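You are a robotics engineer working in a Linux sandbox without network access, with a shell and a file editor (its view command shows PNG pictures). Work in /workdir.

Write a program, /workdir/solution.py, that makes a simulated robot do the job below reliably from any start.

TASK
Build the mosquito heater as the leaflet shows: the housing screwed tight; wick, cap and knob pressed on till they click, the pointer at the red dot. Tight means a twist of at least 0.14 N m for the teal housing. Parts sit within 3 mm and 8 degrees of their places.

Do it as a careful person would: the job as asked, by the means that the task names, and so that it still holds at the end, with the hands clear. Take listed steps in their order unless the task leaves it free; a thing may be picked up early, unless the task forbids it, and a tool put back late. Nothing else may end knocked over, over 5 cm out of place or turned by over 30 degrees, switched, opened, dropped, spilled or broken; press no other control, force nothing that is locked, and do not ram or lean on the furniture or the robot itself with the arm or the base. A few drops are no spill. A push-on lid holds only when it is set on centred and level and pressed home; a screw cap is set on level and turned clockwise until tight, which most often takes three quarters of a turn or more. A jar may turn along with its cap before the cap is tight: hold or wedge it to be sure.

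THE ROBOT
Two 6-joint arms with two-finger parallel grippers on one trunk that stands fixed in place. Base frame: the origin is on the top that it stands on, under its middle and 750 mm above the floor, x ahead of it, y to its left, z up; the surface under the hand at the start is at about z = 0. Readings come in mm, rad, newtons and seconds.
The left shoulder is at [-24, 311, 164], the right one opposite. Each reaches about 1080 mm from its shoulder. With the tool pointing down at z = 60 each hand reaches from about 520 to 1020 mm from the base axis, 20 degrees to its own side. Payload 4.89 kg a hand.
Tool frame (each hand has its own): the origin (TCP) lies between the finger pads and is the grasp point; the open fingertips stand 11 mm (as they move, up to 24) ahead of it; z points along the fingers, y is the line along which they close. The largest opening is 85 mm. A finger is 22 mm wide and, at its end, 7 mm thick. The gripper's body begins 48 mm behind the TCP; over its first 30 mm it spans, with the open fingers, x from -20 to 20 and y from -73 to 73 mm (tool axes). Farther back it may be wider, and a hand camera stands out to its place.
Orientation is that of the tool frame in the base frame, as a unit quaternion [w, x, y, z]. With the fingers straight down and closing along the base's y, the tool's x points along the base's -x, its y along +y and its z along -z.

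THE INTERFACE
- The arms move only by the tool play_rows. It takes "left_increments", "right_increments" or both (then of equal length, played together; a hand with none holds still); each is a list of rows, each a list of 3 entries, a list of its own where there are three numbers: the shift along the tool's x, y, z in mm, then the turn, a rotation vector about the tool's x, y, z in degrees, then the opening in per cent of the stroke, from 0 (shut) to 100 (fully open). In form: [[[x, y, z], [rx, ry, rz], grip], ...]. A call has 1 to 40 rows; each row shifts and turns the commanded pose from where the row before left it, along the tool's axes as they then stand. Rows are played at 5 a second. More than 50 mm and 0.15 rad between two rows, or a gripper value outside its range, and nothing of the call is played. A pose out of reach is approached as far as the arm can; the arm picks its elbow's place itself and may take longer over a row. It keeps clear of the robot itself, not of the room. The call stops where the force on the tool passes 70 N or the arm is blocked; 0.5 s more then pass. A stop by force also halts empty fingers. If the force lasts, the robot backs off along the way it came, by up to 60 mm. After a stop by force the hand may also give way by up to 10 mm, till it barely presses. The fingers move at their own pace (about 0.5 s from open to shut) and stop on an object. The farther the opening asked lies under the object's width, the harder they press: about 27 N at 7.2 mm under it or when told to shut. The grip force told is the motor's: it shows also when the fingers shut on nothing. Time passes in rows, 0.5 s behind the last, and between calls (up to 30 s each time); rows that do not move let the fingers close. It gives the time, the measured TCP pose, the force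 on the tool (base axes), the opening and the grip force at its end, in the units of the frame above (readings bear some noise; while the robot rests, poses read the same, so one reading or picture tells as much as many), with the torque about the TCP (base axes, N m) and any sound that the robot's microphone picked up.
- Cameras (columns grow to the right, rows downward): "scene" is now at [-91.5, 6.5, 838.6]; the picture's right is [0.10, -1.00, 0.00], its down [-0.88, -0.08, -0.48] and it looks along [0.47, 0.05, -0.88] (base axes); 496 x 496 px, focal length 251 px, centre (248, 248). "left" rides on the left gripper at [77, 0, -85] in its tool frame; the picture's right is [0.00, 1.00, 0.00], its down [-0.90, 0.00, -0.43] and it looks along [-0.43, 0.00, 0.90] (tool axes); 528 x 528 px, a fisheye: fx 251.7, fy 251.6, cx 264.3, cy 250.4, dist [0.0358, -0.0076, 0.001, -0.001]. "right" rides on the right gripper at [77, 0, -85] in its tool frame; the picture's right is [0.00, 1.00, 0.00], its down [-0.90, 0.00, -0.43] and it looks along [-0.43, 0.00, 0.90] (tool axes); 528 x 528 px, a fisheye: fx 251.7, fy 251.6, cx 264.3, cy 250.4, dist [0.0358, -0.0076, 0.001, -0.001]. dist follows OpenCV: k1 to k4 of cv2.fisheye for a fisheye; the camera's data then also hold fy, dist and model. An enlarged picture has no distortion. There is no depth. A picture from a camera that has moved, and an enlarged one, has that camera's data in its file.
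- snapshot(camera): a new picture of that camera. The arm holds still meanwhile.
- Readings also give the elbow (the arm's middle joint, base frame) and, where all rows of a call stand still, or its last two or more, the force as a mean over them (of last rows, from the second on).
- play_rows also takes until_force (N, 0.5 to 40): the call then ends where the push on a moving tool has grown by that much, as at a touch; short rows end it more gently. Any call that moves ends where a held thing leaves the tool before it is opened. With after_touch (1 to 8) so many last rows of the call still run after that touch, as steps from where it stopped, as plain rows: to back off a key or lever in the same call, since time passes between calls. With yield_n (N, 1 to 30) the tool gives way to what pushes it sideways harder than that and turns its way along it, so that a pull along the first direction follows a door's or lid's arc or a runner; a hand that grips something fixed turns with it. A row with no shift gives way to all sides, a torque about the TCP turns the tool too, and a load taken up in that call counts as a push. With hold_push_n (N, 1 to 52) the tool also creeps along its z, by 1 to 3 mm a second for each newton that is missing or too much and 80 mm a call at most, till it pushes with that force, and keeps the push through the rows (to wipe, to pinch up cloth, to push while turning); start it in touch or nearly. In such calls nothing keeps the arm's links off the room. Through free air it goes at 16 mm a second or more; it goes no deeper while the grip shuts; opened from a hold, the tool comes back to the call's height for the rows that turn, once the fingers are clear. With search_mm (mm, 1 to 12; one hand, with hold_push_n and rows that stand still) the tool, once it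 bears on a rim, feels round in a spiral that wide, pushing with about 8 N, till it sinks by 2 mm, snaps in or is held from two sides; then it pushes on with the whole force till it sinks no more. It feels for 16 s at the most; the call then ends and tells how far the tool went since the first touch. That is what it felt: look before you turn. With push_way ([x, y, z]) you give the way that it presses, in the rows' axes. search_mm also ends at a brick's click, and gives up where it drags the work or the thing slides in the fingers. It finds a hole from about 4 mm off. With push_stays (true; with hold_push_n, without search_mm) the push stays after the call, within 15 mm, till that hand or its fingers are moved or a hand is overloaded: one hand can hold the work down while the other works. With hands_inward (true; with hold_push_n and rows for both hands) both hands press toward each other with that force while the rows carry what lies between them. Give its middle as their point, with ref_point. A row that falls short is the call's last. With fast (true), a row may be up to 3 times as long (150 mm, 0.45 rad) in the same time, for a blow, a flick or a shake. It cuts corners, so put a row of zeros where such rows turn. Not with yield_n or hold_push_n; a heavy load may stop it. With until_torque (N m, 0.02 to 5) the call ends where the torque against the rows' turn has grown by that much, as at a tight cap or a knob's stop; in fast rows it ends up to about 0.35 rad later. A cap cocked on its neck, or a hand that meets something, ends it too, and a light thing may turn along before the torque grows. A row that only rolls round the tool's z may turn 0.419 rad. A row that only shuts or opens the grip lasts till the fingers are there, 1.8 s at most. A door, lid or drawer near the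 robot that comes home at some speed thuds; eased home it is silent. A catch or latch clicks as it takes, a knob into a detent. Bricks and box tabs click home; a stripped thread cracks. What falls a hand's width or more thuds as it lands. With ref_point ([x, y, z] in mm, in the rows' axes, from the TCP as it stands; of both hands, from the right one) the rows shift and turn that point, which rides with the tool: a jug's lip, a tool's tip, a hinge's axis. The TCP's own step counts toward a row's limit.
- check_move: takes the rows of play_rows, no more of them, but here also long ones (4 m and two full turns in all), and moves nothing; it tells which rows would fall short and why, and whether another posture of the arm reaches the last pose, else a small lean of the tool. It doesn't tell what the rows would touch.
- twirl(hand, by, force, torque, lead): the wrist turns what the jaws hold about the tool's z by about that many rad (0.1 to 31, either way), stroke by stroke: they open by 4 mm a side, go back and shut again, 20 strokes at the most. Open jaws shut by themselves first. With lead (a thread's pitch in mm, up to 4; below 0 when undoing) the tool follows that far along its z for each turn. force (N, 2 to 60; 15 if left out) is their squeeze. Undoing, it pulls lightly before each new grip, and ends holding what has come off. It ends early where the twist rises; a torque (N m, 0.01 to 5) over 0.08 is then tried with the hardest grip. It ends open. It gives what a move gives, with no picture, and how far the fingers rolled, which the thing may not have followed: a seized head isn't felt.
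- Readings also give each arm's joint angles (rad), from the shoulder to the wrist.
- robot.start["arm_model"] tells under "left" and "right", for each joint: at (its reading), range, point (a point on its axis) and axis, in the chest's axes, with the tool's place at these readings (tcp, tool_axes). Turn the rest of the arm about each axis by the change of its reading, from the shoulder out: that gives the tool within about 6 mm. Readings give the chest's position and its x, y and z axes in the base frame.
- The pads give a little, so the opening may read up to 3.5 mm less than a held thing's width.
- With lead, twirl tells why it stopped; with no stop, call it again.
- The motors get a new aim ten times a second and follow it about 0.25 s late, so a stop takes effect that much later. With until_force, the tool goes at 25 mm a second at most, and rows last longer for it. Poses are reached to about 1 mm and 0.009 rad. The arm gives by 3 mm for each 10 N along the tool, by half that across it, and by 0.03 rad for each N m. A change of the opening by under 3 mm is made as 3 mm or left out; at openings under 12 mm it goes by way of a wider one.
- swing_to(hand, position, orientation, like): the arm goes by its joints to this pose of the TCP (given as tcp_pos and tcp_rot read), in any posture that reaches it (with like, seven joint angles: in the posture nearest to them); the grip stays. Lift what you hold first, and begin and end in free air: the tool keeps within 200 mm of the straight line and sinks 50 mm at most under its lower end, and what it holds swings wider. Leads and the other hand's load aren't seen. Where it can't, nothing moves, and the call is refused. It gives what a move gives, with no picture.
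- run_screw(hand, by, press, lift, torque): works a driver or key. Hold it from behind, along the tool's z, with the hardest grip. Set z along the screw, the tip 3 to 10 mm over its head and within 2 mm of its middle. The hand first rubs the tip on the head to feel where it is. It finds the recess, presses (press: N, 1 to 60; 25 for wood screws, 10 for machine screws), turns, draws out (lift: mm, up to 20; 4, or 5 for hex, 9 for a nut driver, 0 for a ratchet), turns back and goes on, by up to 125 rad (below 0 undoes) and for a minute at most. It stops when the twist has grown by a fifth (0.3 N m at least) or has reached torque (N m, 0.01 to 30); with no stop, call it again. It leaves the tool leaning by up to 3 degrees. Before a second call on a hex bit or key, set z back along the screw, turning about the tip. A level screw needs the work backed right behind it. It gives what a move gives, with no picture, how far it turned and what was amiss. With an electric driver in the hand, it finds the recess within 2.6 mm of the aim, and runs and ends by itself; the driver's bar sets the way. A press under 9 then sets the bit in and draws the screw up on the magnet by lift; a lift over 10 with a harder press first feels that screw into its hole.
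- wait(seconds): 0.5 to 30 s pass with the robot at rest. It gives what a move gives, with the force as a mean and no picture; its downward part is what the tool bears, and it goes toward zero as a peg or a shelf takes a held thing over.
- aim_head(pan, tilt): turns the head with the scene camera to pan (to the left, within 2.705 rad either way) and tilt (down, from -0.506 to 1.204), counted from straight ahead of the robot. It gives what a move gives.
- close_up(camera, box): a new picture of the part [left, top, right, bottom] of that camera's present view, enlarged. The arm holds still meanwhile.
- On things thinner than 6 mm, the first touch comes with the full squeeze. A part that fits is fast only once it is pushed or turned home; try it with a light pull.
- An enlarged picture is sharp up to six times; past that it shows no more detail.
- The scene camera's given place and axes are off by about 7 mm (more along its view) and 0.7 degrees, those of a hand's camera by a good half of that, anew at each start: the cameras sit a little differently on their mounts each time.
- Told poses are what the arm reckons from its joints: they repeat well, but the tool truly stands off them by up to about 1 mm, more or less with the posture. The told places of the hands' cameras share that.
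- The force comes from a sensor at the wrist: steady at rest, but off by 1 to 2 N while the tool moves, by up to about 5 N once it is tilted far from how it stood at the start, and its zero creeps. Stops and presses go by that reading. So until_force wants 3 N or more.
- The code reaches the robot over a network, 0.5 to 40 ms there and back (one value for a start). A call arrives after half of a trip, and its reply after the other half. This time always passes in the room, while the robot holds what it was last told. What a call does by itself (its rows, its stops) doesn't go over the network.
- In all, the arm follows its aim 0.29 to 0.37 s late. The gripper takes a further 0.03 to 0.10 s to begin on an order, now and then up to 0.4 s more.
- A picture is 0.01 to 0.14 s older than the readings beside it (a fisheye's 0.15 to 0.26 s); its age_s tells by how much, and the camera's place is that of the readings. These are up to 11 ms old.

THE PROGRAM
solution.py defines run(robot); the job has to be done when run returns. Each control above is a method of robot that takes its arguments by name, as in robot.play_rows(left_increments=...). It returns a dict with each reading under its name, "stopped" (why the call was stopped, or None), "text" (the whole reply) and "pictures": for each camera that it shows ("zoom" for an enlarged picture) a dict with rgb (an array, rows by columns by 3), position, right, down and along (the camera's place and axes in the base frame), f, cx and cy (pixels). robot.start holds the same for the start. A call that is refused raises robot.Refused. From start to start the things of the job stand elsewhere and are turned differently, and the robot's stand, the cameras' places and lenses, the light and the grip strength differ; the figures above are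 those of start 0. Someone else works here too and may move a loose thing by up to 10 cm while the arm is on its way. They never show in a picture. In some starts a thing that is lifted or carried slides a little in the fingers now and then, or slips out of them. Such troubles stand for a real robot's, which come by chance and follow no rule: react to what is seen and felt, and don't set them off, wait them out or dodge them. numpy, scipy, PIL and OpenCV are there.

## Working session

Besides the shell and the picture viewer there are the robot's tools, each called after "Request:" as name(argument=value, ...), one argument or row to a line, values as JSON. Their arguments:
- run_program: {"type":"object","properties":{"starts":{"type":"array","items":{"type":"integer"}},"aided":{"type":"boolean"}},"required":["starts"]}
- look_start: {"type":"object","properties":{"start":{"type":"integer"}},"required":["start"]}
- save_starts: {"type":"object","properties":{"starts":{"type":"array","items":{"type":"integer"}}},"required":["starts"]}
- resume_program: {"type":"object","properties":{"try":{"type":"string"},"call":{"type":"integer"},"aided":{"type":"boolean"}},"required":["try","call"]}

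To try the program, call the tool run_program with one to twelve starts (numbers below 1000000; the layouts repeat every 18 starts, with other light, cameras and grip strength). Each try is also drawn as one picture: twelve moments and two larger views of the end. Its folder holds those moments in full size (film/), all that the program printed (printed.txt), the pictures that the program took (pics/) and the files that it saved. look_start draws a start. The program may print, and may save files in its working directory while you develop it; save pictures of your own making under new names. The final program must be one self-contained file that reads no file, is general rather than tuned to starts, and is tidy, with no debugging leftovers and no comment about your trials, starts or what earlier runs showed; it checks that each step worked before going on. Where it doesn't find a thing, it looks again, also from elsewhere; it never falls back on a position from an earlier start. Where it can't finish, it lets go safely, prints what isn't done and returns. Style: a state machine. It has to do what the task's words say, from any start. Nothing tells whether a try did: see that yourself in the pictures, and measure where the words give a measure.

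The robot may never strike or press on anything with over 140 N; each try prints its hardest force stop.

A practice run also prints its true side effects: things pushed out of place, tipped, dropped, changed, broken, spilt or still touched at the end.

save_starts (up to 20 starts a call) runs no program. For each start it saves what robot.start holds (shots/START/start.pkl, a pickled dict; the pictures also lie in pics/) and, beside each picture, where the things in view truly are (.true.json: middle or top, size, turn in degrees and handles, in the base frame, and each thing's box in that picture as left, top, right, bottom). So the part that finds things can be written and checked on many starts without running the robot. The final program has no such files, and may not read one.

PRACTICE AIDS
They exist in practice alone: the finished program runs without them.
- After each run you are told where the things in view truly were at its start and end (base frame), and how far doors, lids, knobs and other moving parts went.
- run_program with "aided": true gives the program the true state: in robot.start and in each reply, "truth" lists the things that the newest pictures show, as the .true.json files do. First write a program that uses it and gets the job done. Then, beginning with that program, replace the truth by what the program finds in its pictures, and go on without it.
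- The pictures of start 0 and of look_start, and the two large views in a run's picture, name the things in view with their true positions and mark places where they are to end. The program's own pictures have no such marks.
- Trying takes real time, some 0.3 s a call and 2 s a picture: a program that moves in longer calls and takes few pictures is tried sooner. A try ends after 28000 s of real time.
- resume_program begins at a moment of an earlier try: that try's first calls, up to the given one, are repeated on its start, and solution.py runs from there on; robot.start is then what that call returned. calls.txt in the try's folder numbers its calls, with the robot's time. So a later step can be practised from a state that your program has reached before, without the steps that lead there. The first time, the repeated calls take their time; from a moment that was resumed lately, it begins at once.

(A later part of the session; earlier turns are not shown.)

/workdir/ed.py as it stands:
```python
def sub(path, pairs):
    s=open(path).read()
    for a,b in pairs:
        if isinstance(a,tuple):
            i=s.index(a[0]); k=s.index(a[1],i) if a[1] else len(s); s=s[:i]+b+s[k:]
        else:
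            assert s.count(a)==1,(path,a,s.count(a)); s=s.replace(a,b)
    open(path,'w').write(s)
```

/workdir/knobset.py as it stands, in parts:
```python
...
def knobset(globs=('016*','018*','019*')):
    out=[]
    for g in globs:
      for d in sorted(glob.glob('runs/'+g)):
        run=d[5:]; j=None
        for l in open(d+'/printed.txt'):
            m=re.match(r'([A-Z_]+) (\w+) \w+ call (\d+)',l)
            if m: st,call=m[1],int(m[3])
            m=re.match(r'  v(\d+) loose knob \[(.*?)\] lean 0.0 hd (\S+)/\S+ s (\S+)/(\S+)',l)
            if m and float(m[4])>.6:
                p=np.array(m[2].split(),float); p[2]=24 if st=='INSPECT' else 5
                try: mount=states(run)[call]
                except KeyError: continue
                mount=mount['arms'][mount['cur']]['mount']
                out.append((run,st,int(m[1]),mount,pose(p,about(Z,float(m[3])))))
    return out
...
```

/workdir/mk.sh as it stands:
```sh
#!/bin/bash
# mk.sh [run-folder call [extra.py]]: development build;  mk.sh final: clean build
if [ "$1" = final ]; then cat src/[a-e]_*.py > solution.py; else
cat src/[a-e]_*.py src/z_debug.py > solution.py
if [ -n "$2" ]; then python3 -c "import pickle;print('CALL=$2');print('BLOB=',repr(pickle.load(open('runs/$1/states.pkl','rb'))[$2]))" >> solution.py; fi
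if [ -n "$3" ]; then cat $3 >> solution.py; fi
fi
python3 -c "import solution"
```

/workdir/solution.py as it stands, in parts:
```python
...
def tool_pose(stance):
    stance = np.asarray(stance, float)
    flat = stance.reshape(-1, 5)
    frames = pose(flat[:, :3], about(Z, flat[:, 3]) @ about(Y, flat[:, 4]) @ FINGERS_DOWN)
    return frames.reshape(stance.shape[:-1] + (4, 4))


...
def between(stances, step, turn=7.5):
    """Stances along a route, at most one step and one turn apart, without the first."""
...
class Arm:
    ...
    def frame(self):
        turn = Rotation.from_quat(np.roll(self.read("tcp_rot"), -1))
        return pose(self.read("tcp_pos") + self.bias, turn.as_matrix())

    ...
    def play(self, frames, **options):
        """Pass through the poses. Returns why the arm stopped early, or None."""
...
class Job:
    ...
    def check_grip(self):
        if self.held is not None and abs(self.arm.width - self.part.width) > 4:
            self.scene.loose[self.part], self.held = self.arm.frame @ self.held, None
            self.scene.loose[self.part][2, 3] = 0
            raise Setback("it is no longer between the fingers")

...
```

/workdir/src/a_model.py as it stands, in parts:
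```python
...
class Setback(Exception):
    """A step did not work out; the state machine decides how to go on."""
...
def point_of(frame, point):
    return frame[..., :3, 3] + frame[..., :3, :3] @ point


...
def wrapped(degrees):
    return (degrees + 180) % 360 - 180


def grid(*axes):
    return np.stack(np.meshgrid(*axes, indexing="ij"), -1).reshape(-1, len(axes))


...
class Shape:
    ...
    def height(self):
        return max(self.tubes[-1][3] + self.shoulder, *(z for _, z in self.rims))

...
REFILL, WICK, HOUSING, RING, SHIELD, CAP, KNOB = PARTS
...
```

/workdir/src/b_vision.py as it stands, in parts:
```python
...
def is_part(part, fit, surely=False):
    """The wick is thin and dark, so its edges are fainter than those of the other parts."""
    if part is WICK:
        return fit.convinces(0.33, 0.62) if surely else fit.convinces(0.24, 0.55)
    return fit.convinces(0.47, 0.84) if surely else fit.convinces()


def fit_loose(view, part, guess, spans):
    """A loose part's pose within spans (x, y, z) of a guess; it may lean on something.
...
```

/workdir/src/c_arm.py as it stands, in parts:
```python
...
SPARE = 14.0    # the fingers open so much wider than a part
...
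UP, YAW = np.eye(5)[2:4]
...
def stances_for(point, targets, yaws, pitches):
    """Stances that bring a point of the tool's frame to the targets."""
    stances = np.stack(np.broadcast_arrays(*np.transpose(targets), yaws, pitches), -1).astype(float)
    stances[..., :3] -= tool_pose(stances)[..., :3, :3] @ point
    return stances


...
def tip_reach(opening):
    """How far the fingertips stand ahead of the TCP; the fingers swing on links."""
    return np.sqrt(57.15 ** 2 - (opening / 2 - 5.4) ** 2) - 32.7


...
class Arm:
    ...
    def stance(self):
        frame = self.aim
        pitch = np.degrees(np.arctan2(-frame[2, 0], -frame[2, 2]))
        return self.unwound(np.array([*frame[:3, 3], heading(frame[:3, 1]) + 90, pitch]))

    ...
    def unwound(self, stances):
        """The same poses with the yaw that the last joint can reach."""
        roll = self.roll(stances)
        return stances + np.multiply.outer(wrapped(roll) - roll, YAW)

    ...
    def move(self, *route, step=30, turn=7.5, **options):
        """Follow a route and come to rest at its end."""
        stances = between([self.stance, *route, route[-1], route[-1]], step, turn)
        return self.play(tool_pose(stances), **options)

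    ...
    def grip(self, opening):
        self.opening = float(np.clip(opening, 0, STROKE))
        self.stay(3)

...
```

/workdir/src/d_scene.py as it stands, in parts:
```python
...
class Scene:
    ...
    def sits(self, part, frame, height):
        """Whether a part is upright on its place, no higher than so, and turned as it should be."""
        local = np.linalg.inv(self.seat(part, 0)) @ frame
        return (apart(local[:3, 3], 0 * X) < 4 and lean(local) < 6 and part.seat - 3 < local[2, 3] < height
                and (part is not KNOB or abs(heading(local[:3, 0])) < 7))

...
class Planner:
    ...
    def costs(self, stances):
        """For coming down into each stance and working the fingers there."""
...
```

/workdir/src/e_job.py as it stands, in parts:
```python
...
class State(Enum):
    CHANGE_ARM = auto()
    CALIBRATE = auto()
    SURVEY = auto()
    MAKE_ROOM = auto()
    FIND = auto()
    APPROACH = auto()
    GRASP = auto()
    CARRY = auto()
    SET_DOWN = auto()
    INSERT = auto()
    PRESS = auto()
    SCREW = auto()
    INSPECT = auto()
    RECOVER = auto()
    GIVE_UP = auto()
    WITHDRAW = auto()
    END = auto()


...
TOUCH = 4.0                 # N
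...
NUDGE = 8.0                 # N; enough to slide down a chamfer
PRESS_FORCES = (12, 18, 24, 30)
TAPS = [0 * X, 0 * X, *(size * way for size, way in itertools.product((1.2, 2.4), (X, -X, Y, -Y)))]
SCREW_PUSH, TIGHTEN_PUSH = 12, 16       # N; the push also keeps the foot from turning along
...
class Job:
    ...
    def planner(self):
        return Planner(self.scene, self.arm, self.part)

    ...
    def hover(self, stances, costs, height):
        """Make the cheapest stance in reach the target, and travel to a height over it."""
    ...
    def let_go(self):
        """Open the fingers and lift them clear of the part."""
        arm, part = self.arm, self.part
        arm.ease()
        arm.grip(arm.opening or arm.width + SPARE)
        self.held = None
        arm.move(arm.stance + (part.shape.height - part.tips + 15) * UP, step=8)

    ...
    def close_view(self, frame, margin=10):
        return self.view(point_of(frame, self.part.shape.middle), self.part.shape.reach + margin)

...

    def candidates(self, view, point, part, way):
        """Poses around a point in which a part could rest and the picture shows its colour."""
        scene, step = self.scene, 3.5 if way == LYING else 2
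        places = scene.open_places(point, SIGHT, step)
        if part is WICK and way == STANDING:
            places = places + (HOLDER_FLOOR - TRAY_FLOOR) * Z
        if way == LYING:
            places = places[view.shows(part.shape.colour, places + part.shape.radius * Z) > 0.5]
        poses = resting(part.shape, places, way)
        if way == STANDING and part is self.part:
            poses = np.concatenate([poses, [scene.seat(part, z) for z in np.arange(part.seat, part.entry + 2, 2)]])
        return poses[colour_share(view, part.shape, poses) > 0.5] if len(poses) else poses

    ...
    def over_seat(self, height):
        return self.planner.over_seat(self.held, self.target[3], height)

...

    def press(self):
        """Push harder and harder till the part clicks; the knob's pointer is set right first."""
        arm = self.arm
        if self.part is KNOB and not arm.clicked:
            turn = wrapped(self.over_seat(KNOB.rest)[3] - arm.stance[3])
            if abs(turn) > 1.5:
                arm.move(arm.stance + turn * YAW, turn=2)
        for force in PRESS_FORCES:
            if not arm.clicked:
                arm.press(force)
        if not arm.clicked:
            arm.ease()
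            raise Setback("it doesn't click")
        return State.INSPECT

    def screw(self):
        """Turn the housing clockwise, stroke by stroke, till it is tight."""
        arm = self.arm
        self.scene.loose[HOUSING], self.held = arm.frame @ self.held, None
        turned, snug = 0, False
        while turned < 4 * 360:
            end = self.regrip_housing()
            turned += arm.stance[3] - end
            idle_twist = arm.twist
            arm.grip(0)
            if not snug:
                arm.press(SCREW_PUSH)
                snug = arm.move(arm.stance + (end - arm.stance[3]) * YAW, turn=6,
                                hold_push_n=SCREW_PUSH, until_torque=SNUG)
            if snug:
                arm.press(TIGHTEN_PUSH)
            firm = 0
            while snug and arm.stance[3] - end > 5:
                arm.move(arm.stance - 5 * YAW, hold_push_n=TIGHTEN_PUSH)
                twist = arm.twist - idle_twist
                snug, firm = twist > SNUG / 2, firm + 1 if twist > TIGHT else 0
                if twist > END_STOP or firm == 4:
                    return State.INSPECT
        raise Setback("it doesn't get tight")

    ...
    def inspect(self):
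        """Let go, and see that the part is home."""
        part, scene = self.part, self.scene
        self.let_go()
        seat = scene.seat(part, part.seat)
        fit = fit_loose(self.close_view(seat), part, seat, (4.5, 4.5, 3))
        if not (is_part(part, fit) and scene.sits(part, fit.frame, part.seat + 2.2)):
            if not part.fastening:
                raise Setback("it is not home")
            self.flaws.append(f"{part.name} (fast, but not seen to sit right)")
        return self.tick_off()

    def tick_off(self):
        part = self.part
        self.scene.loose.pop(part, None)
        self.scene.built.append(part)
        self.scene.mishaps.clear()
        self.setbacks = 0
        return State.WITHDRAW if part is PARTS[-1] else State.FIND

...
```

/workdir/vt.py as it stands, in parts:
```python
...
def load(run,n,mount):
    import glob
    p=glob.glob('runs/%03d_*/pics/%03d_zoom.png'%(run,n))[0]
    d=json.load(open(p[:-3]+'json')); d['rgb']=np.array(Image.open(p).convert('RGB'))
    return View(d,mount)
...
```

```bash
cd /workdir && grep -n "FIND knob" runs/020_start113/printed.txt | head -1; awk '/FIND knob/{f=1} f' runs/020_start113/printed.txt | head -62 | cut -c1-170
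```

```text
179:FIND knob left call 254 t 457 cpu 84
FIND knob left call 254 t 457 cpu 84
  v73 find_tray [  47.8  -234.75    0.  ] lean 0.0 hd 6.7/0.0 s 0.70/1.00
  stock knob [  88. -276.] 0.78
  v74 loose knob [  87.87 -275.46    5.  ] lean 0.0 hd -103.1/0.0 s 0.80/1.00
  v74 loose knob [  88.49 -274.85   21.  ] lean 180.0 hd 180.0/0.0 s 0.63/0.96
APPROACH knob left call 259 t 461 cpu 86
  hover True [  87.87 -275.46   31.8   120.      0.  ] 293 58
  v75 loose knob [  87.71 -275.72    5.  ] lean 0.0 hd -103.7/0.0 s 0.79/1.00
GRASP knob left call 263 t 471 cpu 87
CARRY knob left call 267 t 478 cpu 87
  v76 held [ 0.1  -0.29 26.2 ] d [ 0.1  -0.29 -0.  ] tilt 0.1 s 0.78/1.00 at [ 36.52 230.67  26.3 ]
  hover True [131.72 -46.21  53.7   41.53   0.06] 108 1
  v77 foot True [133.93  27.66   0.  ] lean 0.0 hd -91.7/0.0 s 0.63/0.90
INSERT knob left call 271 t 484 cpu 89
  v78 held [ 0.08 -0.27 26.2 ] d [-0.02  0.02 -0.  ] tilt 0.1 s 0.78/1.00 at [ -0.34  -0.22 155.3 ]
  v79 dial [131.67 -46.18  24.  ] [133.87  27.78   0.  ] lean 0.0 hd -91.7/0.0 s 0.86/1.00
  v80 dial [131.46 -45.93  24.  ] [133.66  28.03   0.  ] lean 0.0 hd -91.7/0.0 s 0.83/1.00
  v81 held [ 0.07 -0.26 26.2 ] d [-0.01  0.01 -0.  ] tilt 0.1 s 0.77/1.00 at [-0.93  0.45 69.1 ]
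  #279 l [132.8, -45.7, 51.9] F [-0.4, 0.3, 1.3] Tz 0.01 w 28.1 27.0 4.0 stopped in row 10 (left hand): touch
  v82 held [ 0.13 -0.25 26.2 ] d [ 0.06  0.01 -0.  ] tilt 0.1 s 0.72/0.98 at [ 0.03 -0.05 25.7 ]
  lowered True [ 0.03 -0.05 25.7 ] hd -0.1
PRESS knob left call 280 t 498 cpu 91
  #281 l [133.0, -46.2, 51.7] F [-1.5, 2.6, 11.4] Tz 0.01 w 28.1 26.6 12
  #282 l [133.0, -46.3, 50.6] F [-2.2, 4.6, 16.6] Tz 0.0 w 28.1 26.1 18
  #283 l [132.9, -46.4, 47.7] F [-2.3, 4.6, 23.5] Tz 0.0 w 28.1 26.4 24
  #284 l [132.9, -46.4, 47.7] F [-2.8, 6.1, 29.6] Tz -0.03 w 28.1 26.8 30
  #285 l [132.9, -46.4, 47.9] F [-0.5, 0.1, 6.3] Tz -0.01 w 28.1 26.7
knob, press: it doesn't click
RECOVER knob left call 285 t 506 cpu 91
CARRY knob left call 286 t 508 cpu 91
  v83 held [ 0.09 -0.26 22.64] d [-0.04 -0.01 -3.56] tilt 0.1 s 0.71/0.95 at [ 0.15  0.37 42.26]
  hover True [131.6  -46.16  50.14  40.72   0.13] 261 1
  v84 foot True [133.68  28.11   0.  ] lean 0.0 hd -92.0/0.0 s 0.62/0.92
INSERT knob left call 290 t 511 cpu 93
  v85 held [ 0.09 -0.26 22.64] d [-0.  0.  0.] tilt 0.1 s 0.78/1.00 at [ -0.11   0.33 152.96]
  v86 dial [131.17 -45.82  24.  ] [133.71  28.14   0.  ] lean 0.0 hd -92.0/0.0 s 0.86/1.00
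  v87 dial [130.97 -46.09  24.  ] [133.5   27.87   0.  ] lean 0.0 hd -92.0/0.0 s 0.79/0.98
  v88 held [ 0.1  -0.26 22.64] d [ 0.01 -0.   -0.  ] tilt 0.2 s 0.75/1.00 at [-0.49 -0.08 66.56]
  #298 l [132.4, -45.6, 48.0] F [-0.8, 0.7, 1.2] Tz 0.01 w 28.1 26.5 4.0 stopped in row 10 (left hand): touch
  v89 held [ 0.12 -0.26 22.64] d [0.03 0.01 0.  ] tilt 0.1 s 0.70/0.98 at [-0.11 -0.28 25.36]
  lowered True [-0.11 -0.28 25.36] hd 0.2
PRESS knob left call 299 t 524 cpu 96
  #300 l [132.6, -46.0, 47.7] F [-1.6, 2.9, 11.4] Tz 0.02 w 28.1 26.8 12
  #301 l [132.6, -46.1, 47.6] F [-2.4, 5.0, 17.3] Tz 0.03 w 28.1 26.4 18
  #302 l [132.6, -46.1, 47.6] F [-3.0, 6.3, 22.5] Tz 0.01 w 28.1 26.6 24
  #303 l [132.6, -46.1, 47.6] F [-3.8, 7.7, 27.9] Tz 0.04 w 28.1 27.0 30
  #304 l [132.6, -46.1, 47.8] F [-1.2, 2.6, 7.3] Tz 0.0 w 28.1 26.4
knob, press: it doesn't click
RECOVER knob left call 304 t 532 cpu 96
CARRY knob left call 305 t 534 cpu 96
  v90 held [ 0.08 -0.26 22.64] d [-0.04 -0.   -0.  ] tilt 0.2 s 0.72/0.95 at [-0.29  0.03 43.16]
  hover True [131.12 -46.29  50.14  40.5    0.18] 344 1
  v91 foot True [133.74  28.17   0.  ] lean 0.0 hd -91.9/0.0 s 0.63/0.91
INSERT knob left call 309 t 537 cpu 98
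  v92 held [ 0.03 -0.26 22.64] d [-0.05 -0.01 -0.  ] tilt -0.0 s 0.77/1.00 at [ -0.19   0.81 154.26]
knob, insert: there is no room to put it on as it is held
RECOVER knob left call 310 t 537 cpu 98
SET_DOWN knob left call 311 t 541 cpu 98
  hover True [  23.43 -237.88   31.8     0.     -0.  ] 144 233
  #314 l [24.5, -237.8, 28.9] F [-0.4, 0.5, 1.5] Tz 0.0 w 27.4 25.0 4.0 stopped in row 17 (left hand): touch
RECOVER knob left call 316 t 554 cpu 99
FIND knob left call 318 t 557 cpu 99
```

```bash
cd /workdir && python3 - <<'E'
import glob,re,collections
c=collections.defaultdict(list)
for d in sorted(glob.glob('runs/01[689]*')+glob.glob('runs/020*')):
    for l in open(d+'/printed.txt'):
        m=re.match(r'([A-Z_]+) (\w+) ',l)
        if m: st=m[1],m[2]
        if 'snap' in l: c[st].append(l.split()[-3]+'/'+l.split()[-4][:2])
for k,v in c.items(): print(k,*v)
from ed import sub
sub('src/e_job.py',[
('    PRESS = auto()\n','    PRESS = auto()\n    PUSH = auto()\n'),
('PRESS_FORCES = (12, 18, 24, 30)\n','PRESS_FORCES = (12, 18)     # N, by the pads\nPUSH_FORCES = (18, 26, 36)  # N, by the fingertips\n'),
(('    def press(self):','    def screw(self):'),'''    def press_till_click(self, forces):
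        for force in forces:
            if not self.arm.clicked:
                self.arm.press(force)

    def press(self):
        """Press the part home as it is held; the knob's pointer is set right first."""
        arm = self.arm
        if self.part is KNOB and not arm.clicked:
            turn = wrapped(self.over_seat(KNOB.rest)[3] - arm.stance[3])
            if abs(turn) > 1.5:
                arm.move(arm.stance + turn * YAW, turn=2)
        self.press_till_click(PRESS_FORCES)
        return State.INSPECT if arm.clicked else State.PUSH

    def push(self):
        """Where that takes more force than the pads hold, push on the part's top with the fingertips."""
        arm, part, scene = self.arm, self.part, self.scene
        scene.loose[part] = scene.seat(part, part.rest)
        self.let_go()
        if not self.seen_seated(part.rest):
            raise Setback("it doesn't sit on its place")
        opening = 2.5 * part.shape.tubes[-1][0]
        top = point_of(scene.loose[part], part.shape.height * Z)
        stances = arm.unwound(stances_for(tip_reach(opening) * Z, top, *grid(np.arange(0, 360, 15), [0, -8, 8]).T))
        arm.grip(opening)
        if self.hover(stances, self.planner.costs(stances) + 30 * np.abs(stances[:, 4]), height=12):
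            arm.move(self.target - 5 * UP, step=1.4, until_force=TOUCH)
            self.press_till_click(PUSH_FORCES)
            arm.move(self.target + 12 * UP, step=5)
        arm.grip(part.width + SPARE)
        if not arm.clicked:
            raise Setback("it doesn't click")
        return State.INSPECT

'''),
(('        part, scene = self.part, self.scene\n        self.let_go()\n        seat = ','            if not part.fastening:'),'''        part = self.part
        self.let_go()
        if not self.seen_seated(part.seat):
'''),
('''    def candidates(self, view''','''    def seen_seated(self, height):
        """Whether the part is to be seen on its place, at about this height."""
        seat = self.scene.seat(self.part, height)
        fit = fit_loose(self.close_view(seat), self.part, seat, (4.5, 4.5, 3))
        return is_part(self.part, fit) and self.scene.sits(self.part, fit.frame, height + 2.2)

    def candidates(self, view'''),
])
E
grep -E "^PRESS" runs/020_start113/printed.txt; echo 'PRESS_FORCES=()' > /tmp/x.py; ./mk.sh 020_start113 280
```

```text
('PRESS', 'wick') 18/33 18/26 12/31 18/27 18/25 18/33 18/34 18/37 18/37 18/37 12/34 18/35 18/30 18/26 12/25 18/38 18/37 18/35 18/26 18/35 18/33 18/38 18/23 18/26 12/31
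('PRESS', 'cap') 18/33 18/26 12/31 18/27 12/26 18/33 12/34 12/37 12/37 12/37 18/35 12/35 12/31 12/26 12/25 18/38 12/37 12/35 18/26 12/36 12/35 12/38 18/24 12/26 12/31
('PRESS', 'knob') 18/33 18/27 12/32 18/28 18/25 18/33 24/34 18/37 18/37 18/35 18/31 24/26 24/25 18/38 18/38 18/35 18/27 18/36 18/34 18/39 18/23 18/26 24/32
PRESS wick right call 86 t 145 cpu 24
PRESS cap left call 249 t 451 cpu 83
PRESS knob left call 280 t 498 cpu 91
PRESS knob left call 299 t 524 cpu 96
PRESS knob left call 345 t 598 cpu 107
```

Request:
resume_program(
  try="020_start113",
  call=280,
)

```text
start 113: the program ran to its end; ended at 526 s after 19 calls; force stops 0; side effects: none; picture: runs/021_start113/film.png
truly, at the start (base frame, mm): heater foot middle [113.0, -7.0, 19.0], turned -89.0 degrees; yellow refill middle [28.0, 239.0, 33.0], turned -92.0 degrees; clay heating ring middle [5.0, -199.0, 13.0], turned -83.0 degrees; heat shield middle [14.0, -274.0, 14.0], turned -83.0 degrees; wick middle [26.0, 164.0, 48.0], turned -92.0 degrees; teal housing middle [102.0, 222.0, 42.0], turned -92.0 degrees; vented cap middle [81.0, -200.0, 20.0], turned -83.0 degrees; timer knob middle [89.0, -275.0, 13.0], turned -13.0 degrees; heater leaflet middle [308.0, -2.0, 133.0], turned -90.0 degrees; yellow long-sleeved t-shirt middle [565.0, -156.0, 24.0], its own corners (two of the hem, then the upper outer ends) [[627.0, -116.0, 9.0], [631.0, -156.0, 6.0], [601.0, -235.0, 8.0], [488.0, -148.0, 6.0]], the middle of its top edge [589.0, -238.0, 6.0], 18% lying open; laundry tray middle [560.0, -10.0, 20.0], turned -90.0 degrees; red t-shirt middle [552.0, 140.0, 23.0], its own corners (two of the hem, then the upper outer ends) [[636.0, 108.0, 7.0], [553.0,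 95.0, 26.0], [521.0, 188.0, 6.0], [629.0, 24.0, 6.0]], the middle of its top edge [461.0, 146.0, 8.0], 25% lying open; heater parts tray middle [49.0, -234.0, 6.0], turned -83.0 degrees; folded teal t-shirt middle [305.0, -598.0, 31.0], turned -89.0 degrees; folded teal t-shirt middle [314.0, -593.0, 10.0], turned -91.0 degrees
truly, at the end (base frame, mm): heater foot middle [134.0, -6.0, 19.0], turned -92.0 degrees; clay heating ring middle [135.0, 28.0, 107.0], turned -54.0 degrees; teal housing middle [135.0, 28.0, 62.0], turned -97.0 degrees; vented cap middle [135.0, 28.0, 110.0], turned -128.0 degrees; timer knob middle [133.0, -46.0, 32.0], turned -91.0 degrees; heater leaflet middle [308.0, -2.0, 133.0], turned -90.0 degrees; heater parts tray middle [49.0, -234.0, 6.0], turned -83.0 degrees; refill tray middle [67.0, 203.0, 27.0], turned -92.0 degrees
PRESS knob left call 281 t 499 cpu 1
  #282 l [132.9, -46.2, 51.9] F [-1.5, 2.7, 11.2] Tz 0.01 w 28.1 27.2 12
  #283 l [133.1, -46.4, 50.6] F [-2.3, 4.2, 14.9] Tz 0.0 w 28.1 26.4 18
PUSH knob left call 283 t 502 cpu 1
  v1 loose knob [131.62 -46.23  25.49] lean 0.0 hd 178.5/0.0 s 0.80/0.98
  hover True [131.46 -45.93  65.69 105.     0.  ] 10 36
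  #291 l [132.3, -45.0, 65.4] F [-0.3, 0.4, 1.1] Tz -0.01 w 0.0 21.0 4.0 stopped in row 11 (left hand): touch
  #292 l [132.3, -45.1, 64.9] F [-2.2, 4.8, 16.6] Tz 0.0 w 0.0 16.9 18
  #293 l [132.4, -44.7, 64.3] F [-3.5, 7.3, 27.4] Tz -0.01 w 0.0 16.8 26 heard: snap
INSPECT knob left call 295 t 521 cpu 2
  v2 loose knob [131.68 -46.43  24.29] lean 0.0 hd 178.3/0.0 s 0.78/0.93
WITHDRAW knob left call 298 t 524 cpu 2
The heater is built.
```

```bash
cd /workdir && ls shots | head -30; python3 - <<'E'
import json,glob
for s in range(18):
    f=glob.glob('shots/%d/pics/*scene.true.json'%s)
    if f:
        d=json.load(open(f[0])); t=d if isinstance(d,list) else d.get('things',d)
        if s==0: print(str(t)[:400])
        print(s,[x['middle'] for x in t if 'foot' in x['name']] if isinstance(t,list) and 'middle' in t[0] else '')
E
```

```text
0
1
10
1002
11
12
13
14
15
16
17
18
19
2
21
25
27
28
3
36
38
4
45
46
5
54
56
6
63
7
[{'name': 'heater foot', 'centre': [118.0, -28.0, 19.0], 'size': [136.0, 60.0, 37.0], 'yaw': -90.0, 'tilt': 0, 'foot_top_z': [0.0, 37.0], 'box': [241, 300, 283, 322]}, {'name': 'yellow refill', 'centre': [17.0, 225.0, 33.0], 'size': [40.0, 40.0, 56.0], 'yaw': -92.0, 'tilt': 0, 'foot_top_z': [5.0, 61.0], 'box': [171, 327, 187, 342]}, {'name': 'clay heating ring', 'centre': [37.0, -183.0, 13.0], 'si
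0 
1 
2 
3 
4 
5 
6 
7 
8 
9 
10 
11 
12 
13 
14 
15 
16 
17 
```

```bash
cd /workdir && cat > mkdrop.py <<'E'
# mkdrop(plans by layout) -> /tmp/x.py : test hook that lets a part fall while it is carried
import json,glob
def mkdrop(plans,extra=''):
    K={}
    for s in range(18):
        d=json.load(open(glob.glob('shots/%d/pics/*scene.true.json'%s)[0])); t=d if isinstance(d,list) else d['things']
        K[s]=[c for n in ('heater foot','teal housing') for x in t if x['name']==n for c in x['centre'][:2]]
    open('/tmp/x.py','w').write('''
KEYS=%r
PLANS=%r
%s
PLAN={}
_run=run
def run(robot):
    if 'BLOB' not in G:
        k=[c for n in ('heater foot','teal housing') for x in robot.start['truth'] if x['name']==n for c in x['centre'][:2]]
        PLAN.update(PLANS[min(KEYS,key=lambda s:np.abs(np.subtract(KEYS[s],k)).sum())])
    _run(robot)
_travel=Job.travel
def travel(j,*route):
    if j.held is None or j.part.name not in PLAN: return _travel(j,*route)
    st=between([j.arm.stance,*route],20); st=st[:max(int(len(st)*PLAN.pop(j.part.name)),1)]
    j.arm.play(tool_pose(st)); print('TEST DROP',j.part.name,(j.arm.frame@j.held)[:3,3])
    j.arm.opening=j.part.width+8; j.arm.play(tool_pose(between([j.arm.stance,*route[1:]],10)[:2])); j.arm.grip(0)
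    r=j.robot.r.snapshot(camera='scene'); j.robot.n+=1
    print('TRUE',[(x['name'],x['centre'],x.get('tilt')) for x in r.get('truth',[]) if j.part.name in x['name'] and 'tray' not in x['name']])
    j.check_grip()
Job.travel=travel
'''%(K,plans,extra))
E
python3 - <<'E'
from mkdrop import mkdrop
mkdrop({0:dict(refill=.5,cap=.6),1:dict(wick=.3,knob=.3),3:dict(wick=.75),4:dict(housing=.5,shield=.4),6:dict(ring=.7,knob=.5),7:dict(shield=.7,cap=.3),8:dict(knob=.8,ring=.3),9:dict(housing=.85,refill=.2)},'PRESS_FORCES=()')
E
./mk.sh "" "" /tmp/x.py; tail -30 solution.py | cut -c1-200
```

```text
def go_on(j, state):
    first = [True]; ca = j.change_arm
    def entry():
        if first: first.clear(); return state
        return ca()
    j.change_arm = entry; j.run()
def run(robot):
    if 'BLOB' in G: go_on(*restore(robot, BLOB, CALL))
    else: Job(Logged(robot)).run()

KEYS={0: [118.0, -28.0, 91.0, 207.0], 1: [130.0, 13.0, 99.0, 218.0], 2: [137.0, 17.0, 109.0, 210.0], 3: [98.0, -36.0, 82.0, 191.0], 4: [109.0, -23.0, 79.0, 234.0], 5: [113.0, -7.0, 102.0, 222.0], 6: [
PLANS={0: {'refill': 0.5, 'cap': 0.6}, 1: {'wick': 0.3, 'knob': 0.3}, 3: {'wick': 0.75}, 4: {'housing': 0.5, 'shield': 0.4}, 6: {'ring': 0.7, 'knob': 0.5}, 7: {'shield': 0.7, 'cap': 0.3}, 8: {'knob': 
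PRESS_FORCES=()
PLAN={}
_run=run
def run(robot):
    if 'BLOB' not in G:
        k=[c for n in ('heater foot','teal housing') for x in robot.start['truth'] if x['name']==n for c in x['centre'][:2]]
        PLAN.update(PLANS[min(KEYS,key=lambda s:np.abs(np.subtract(KEYS[s],k)).sum())])
    _run(robot)
_travel=Job.travel
def travel(j,*route):
    if j.held is None or j.part.name not in PLAN: return _travel(j,*route)
    st=between([j.arm.stance,*route],20); st=st[:max(int(len(st)*PLAN.pop(j.part.name)),1)]
    j.arm.play(tool_pose(st)); print('TEST DROP',j.part.name,(j.arm.frame@j.held)[:3,3])
    j.arm.opening=j.part.width+8; j.arm.play(tool_pose(between([j.arm.stance,*route[1:]],10)[:2])); j.arm.grip(0)
    r=j.robot.r.snapshot(camera='scene'); j.robot.n+=1
    print('TRUE',[(x['name'],x['centre'],x.get('tilt')) for x in r.get('truth',[]) if j.part.name in x['name'] and 'tray' not in x['name']])
    j.check_grip()
Job.travel=travel
```

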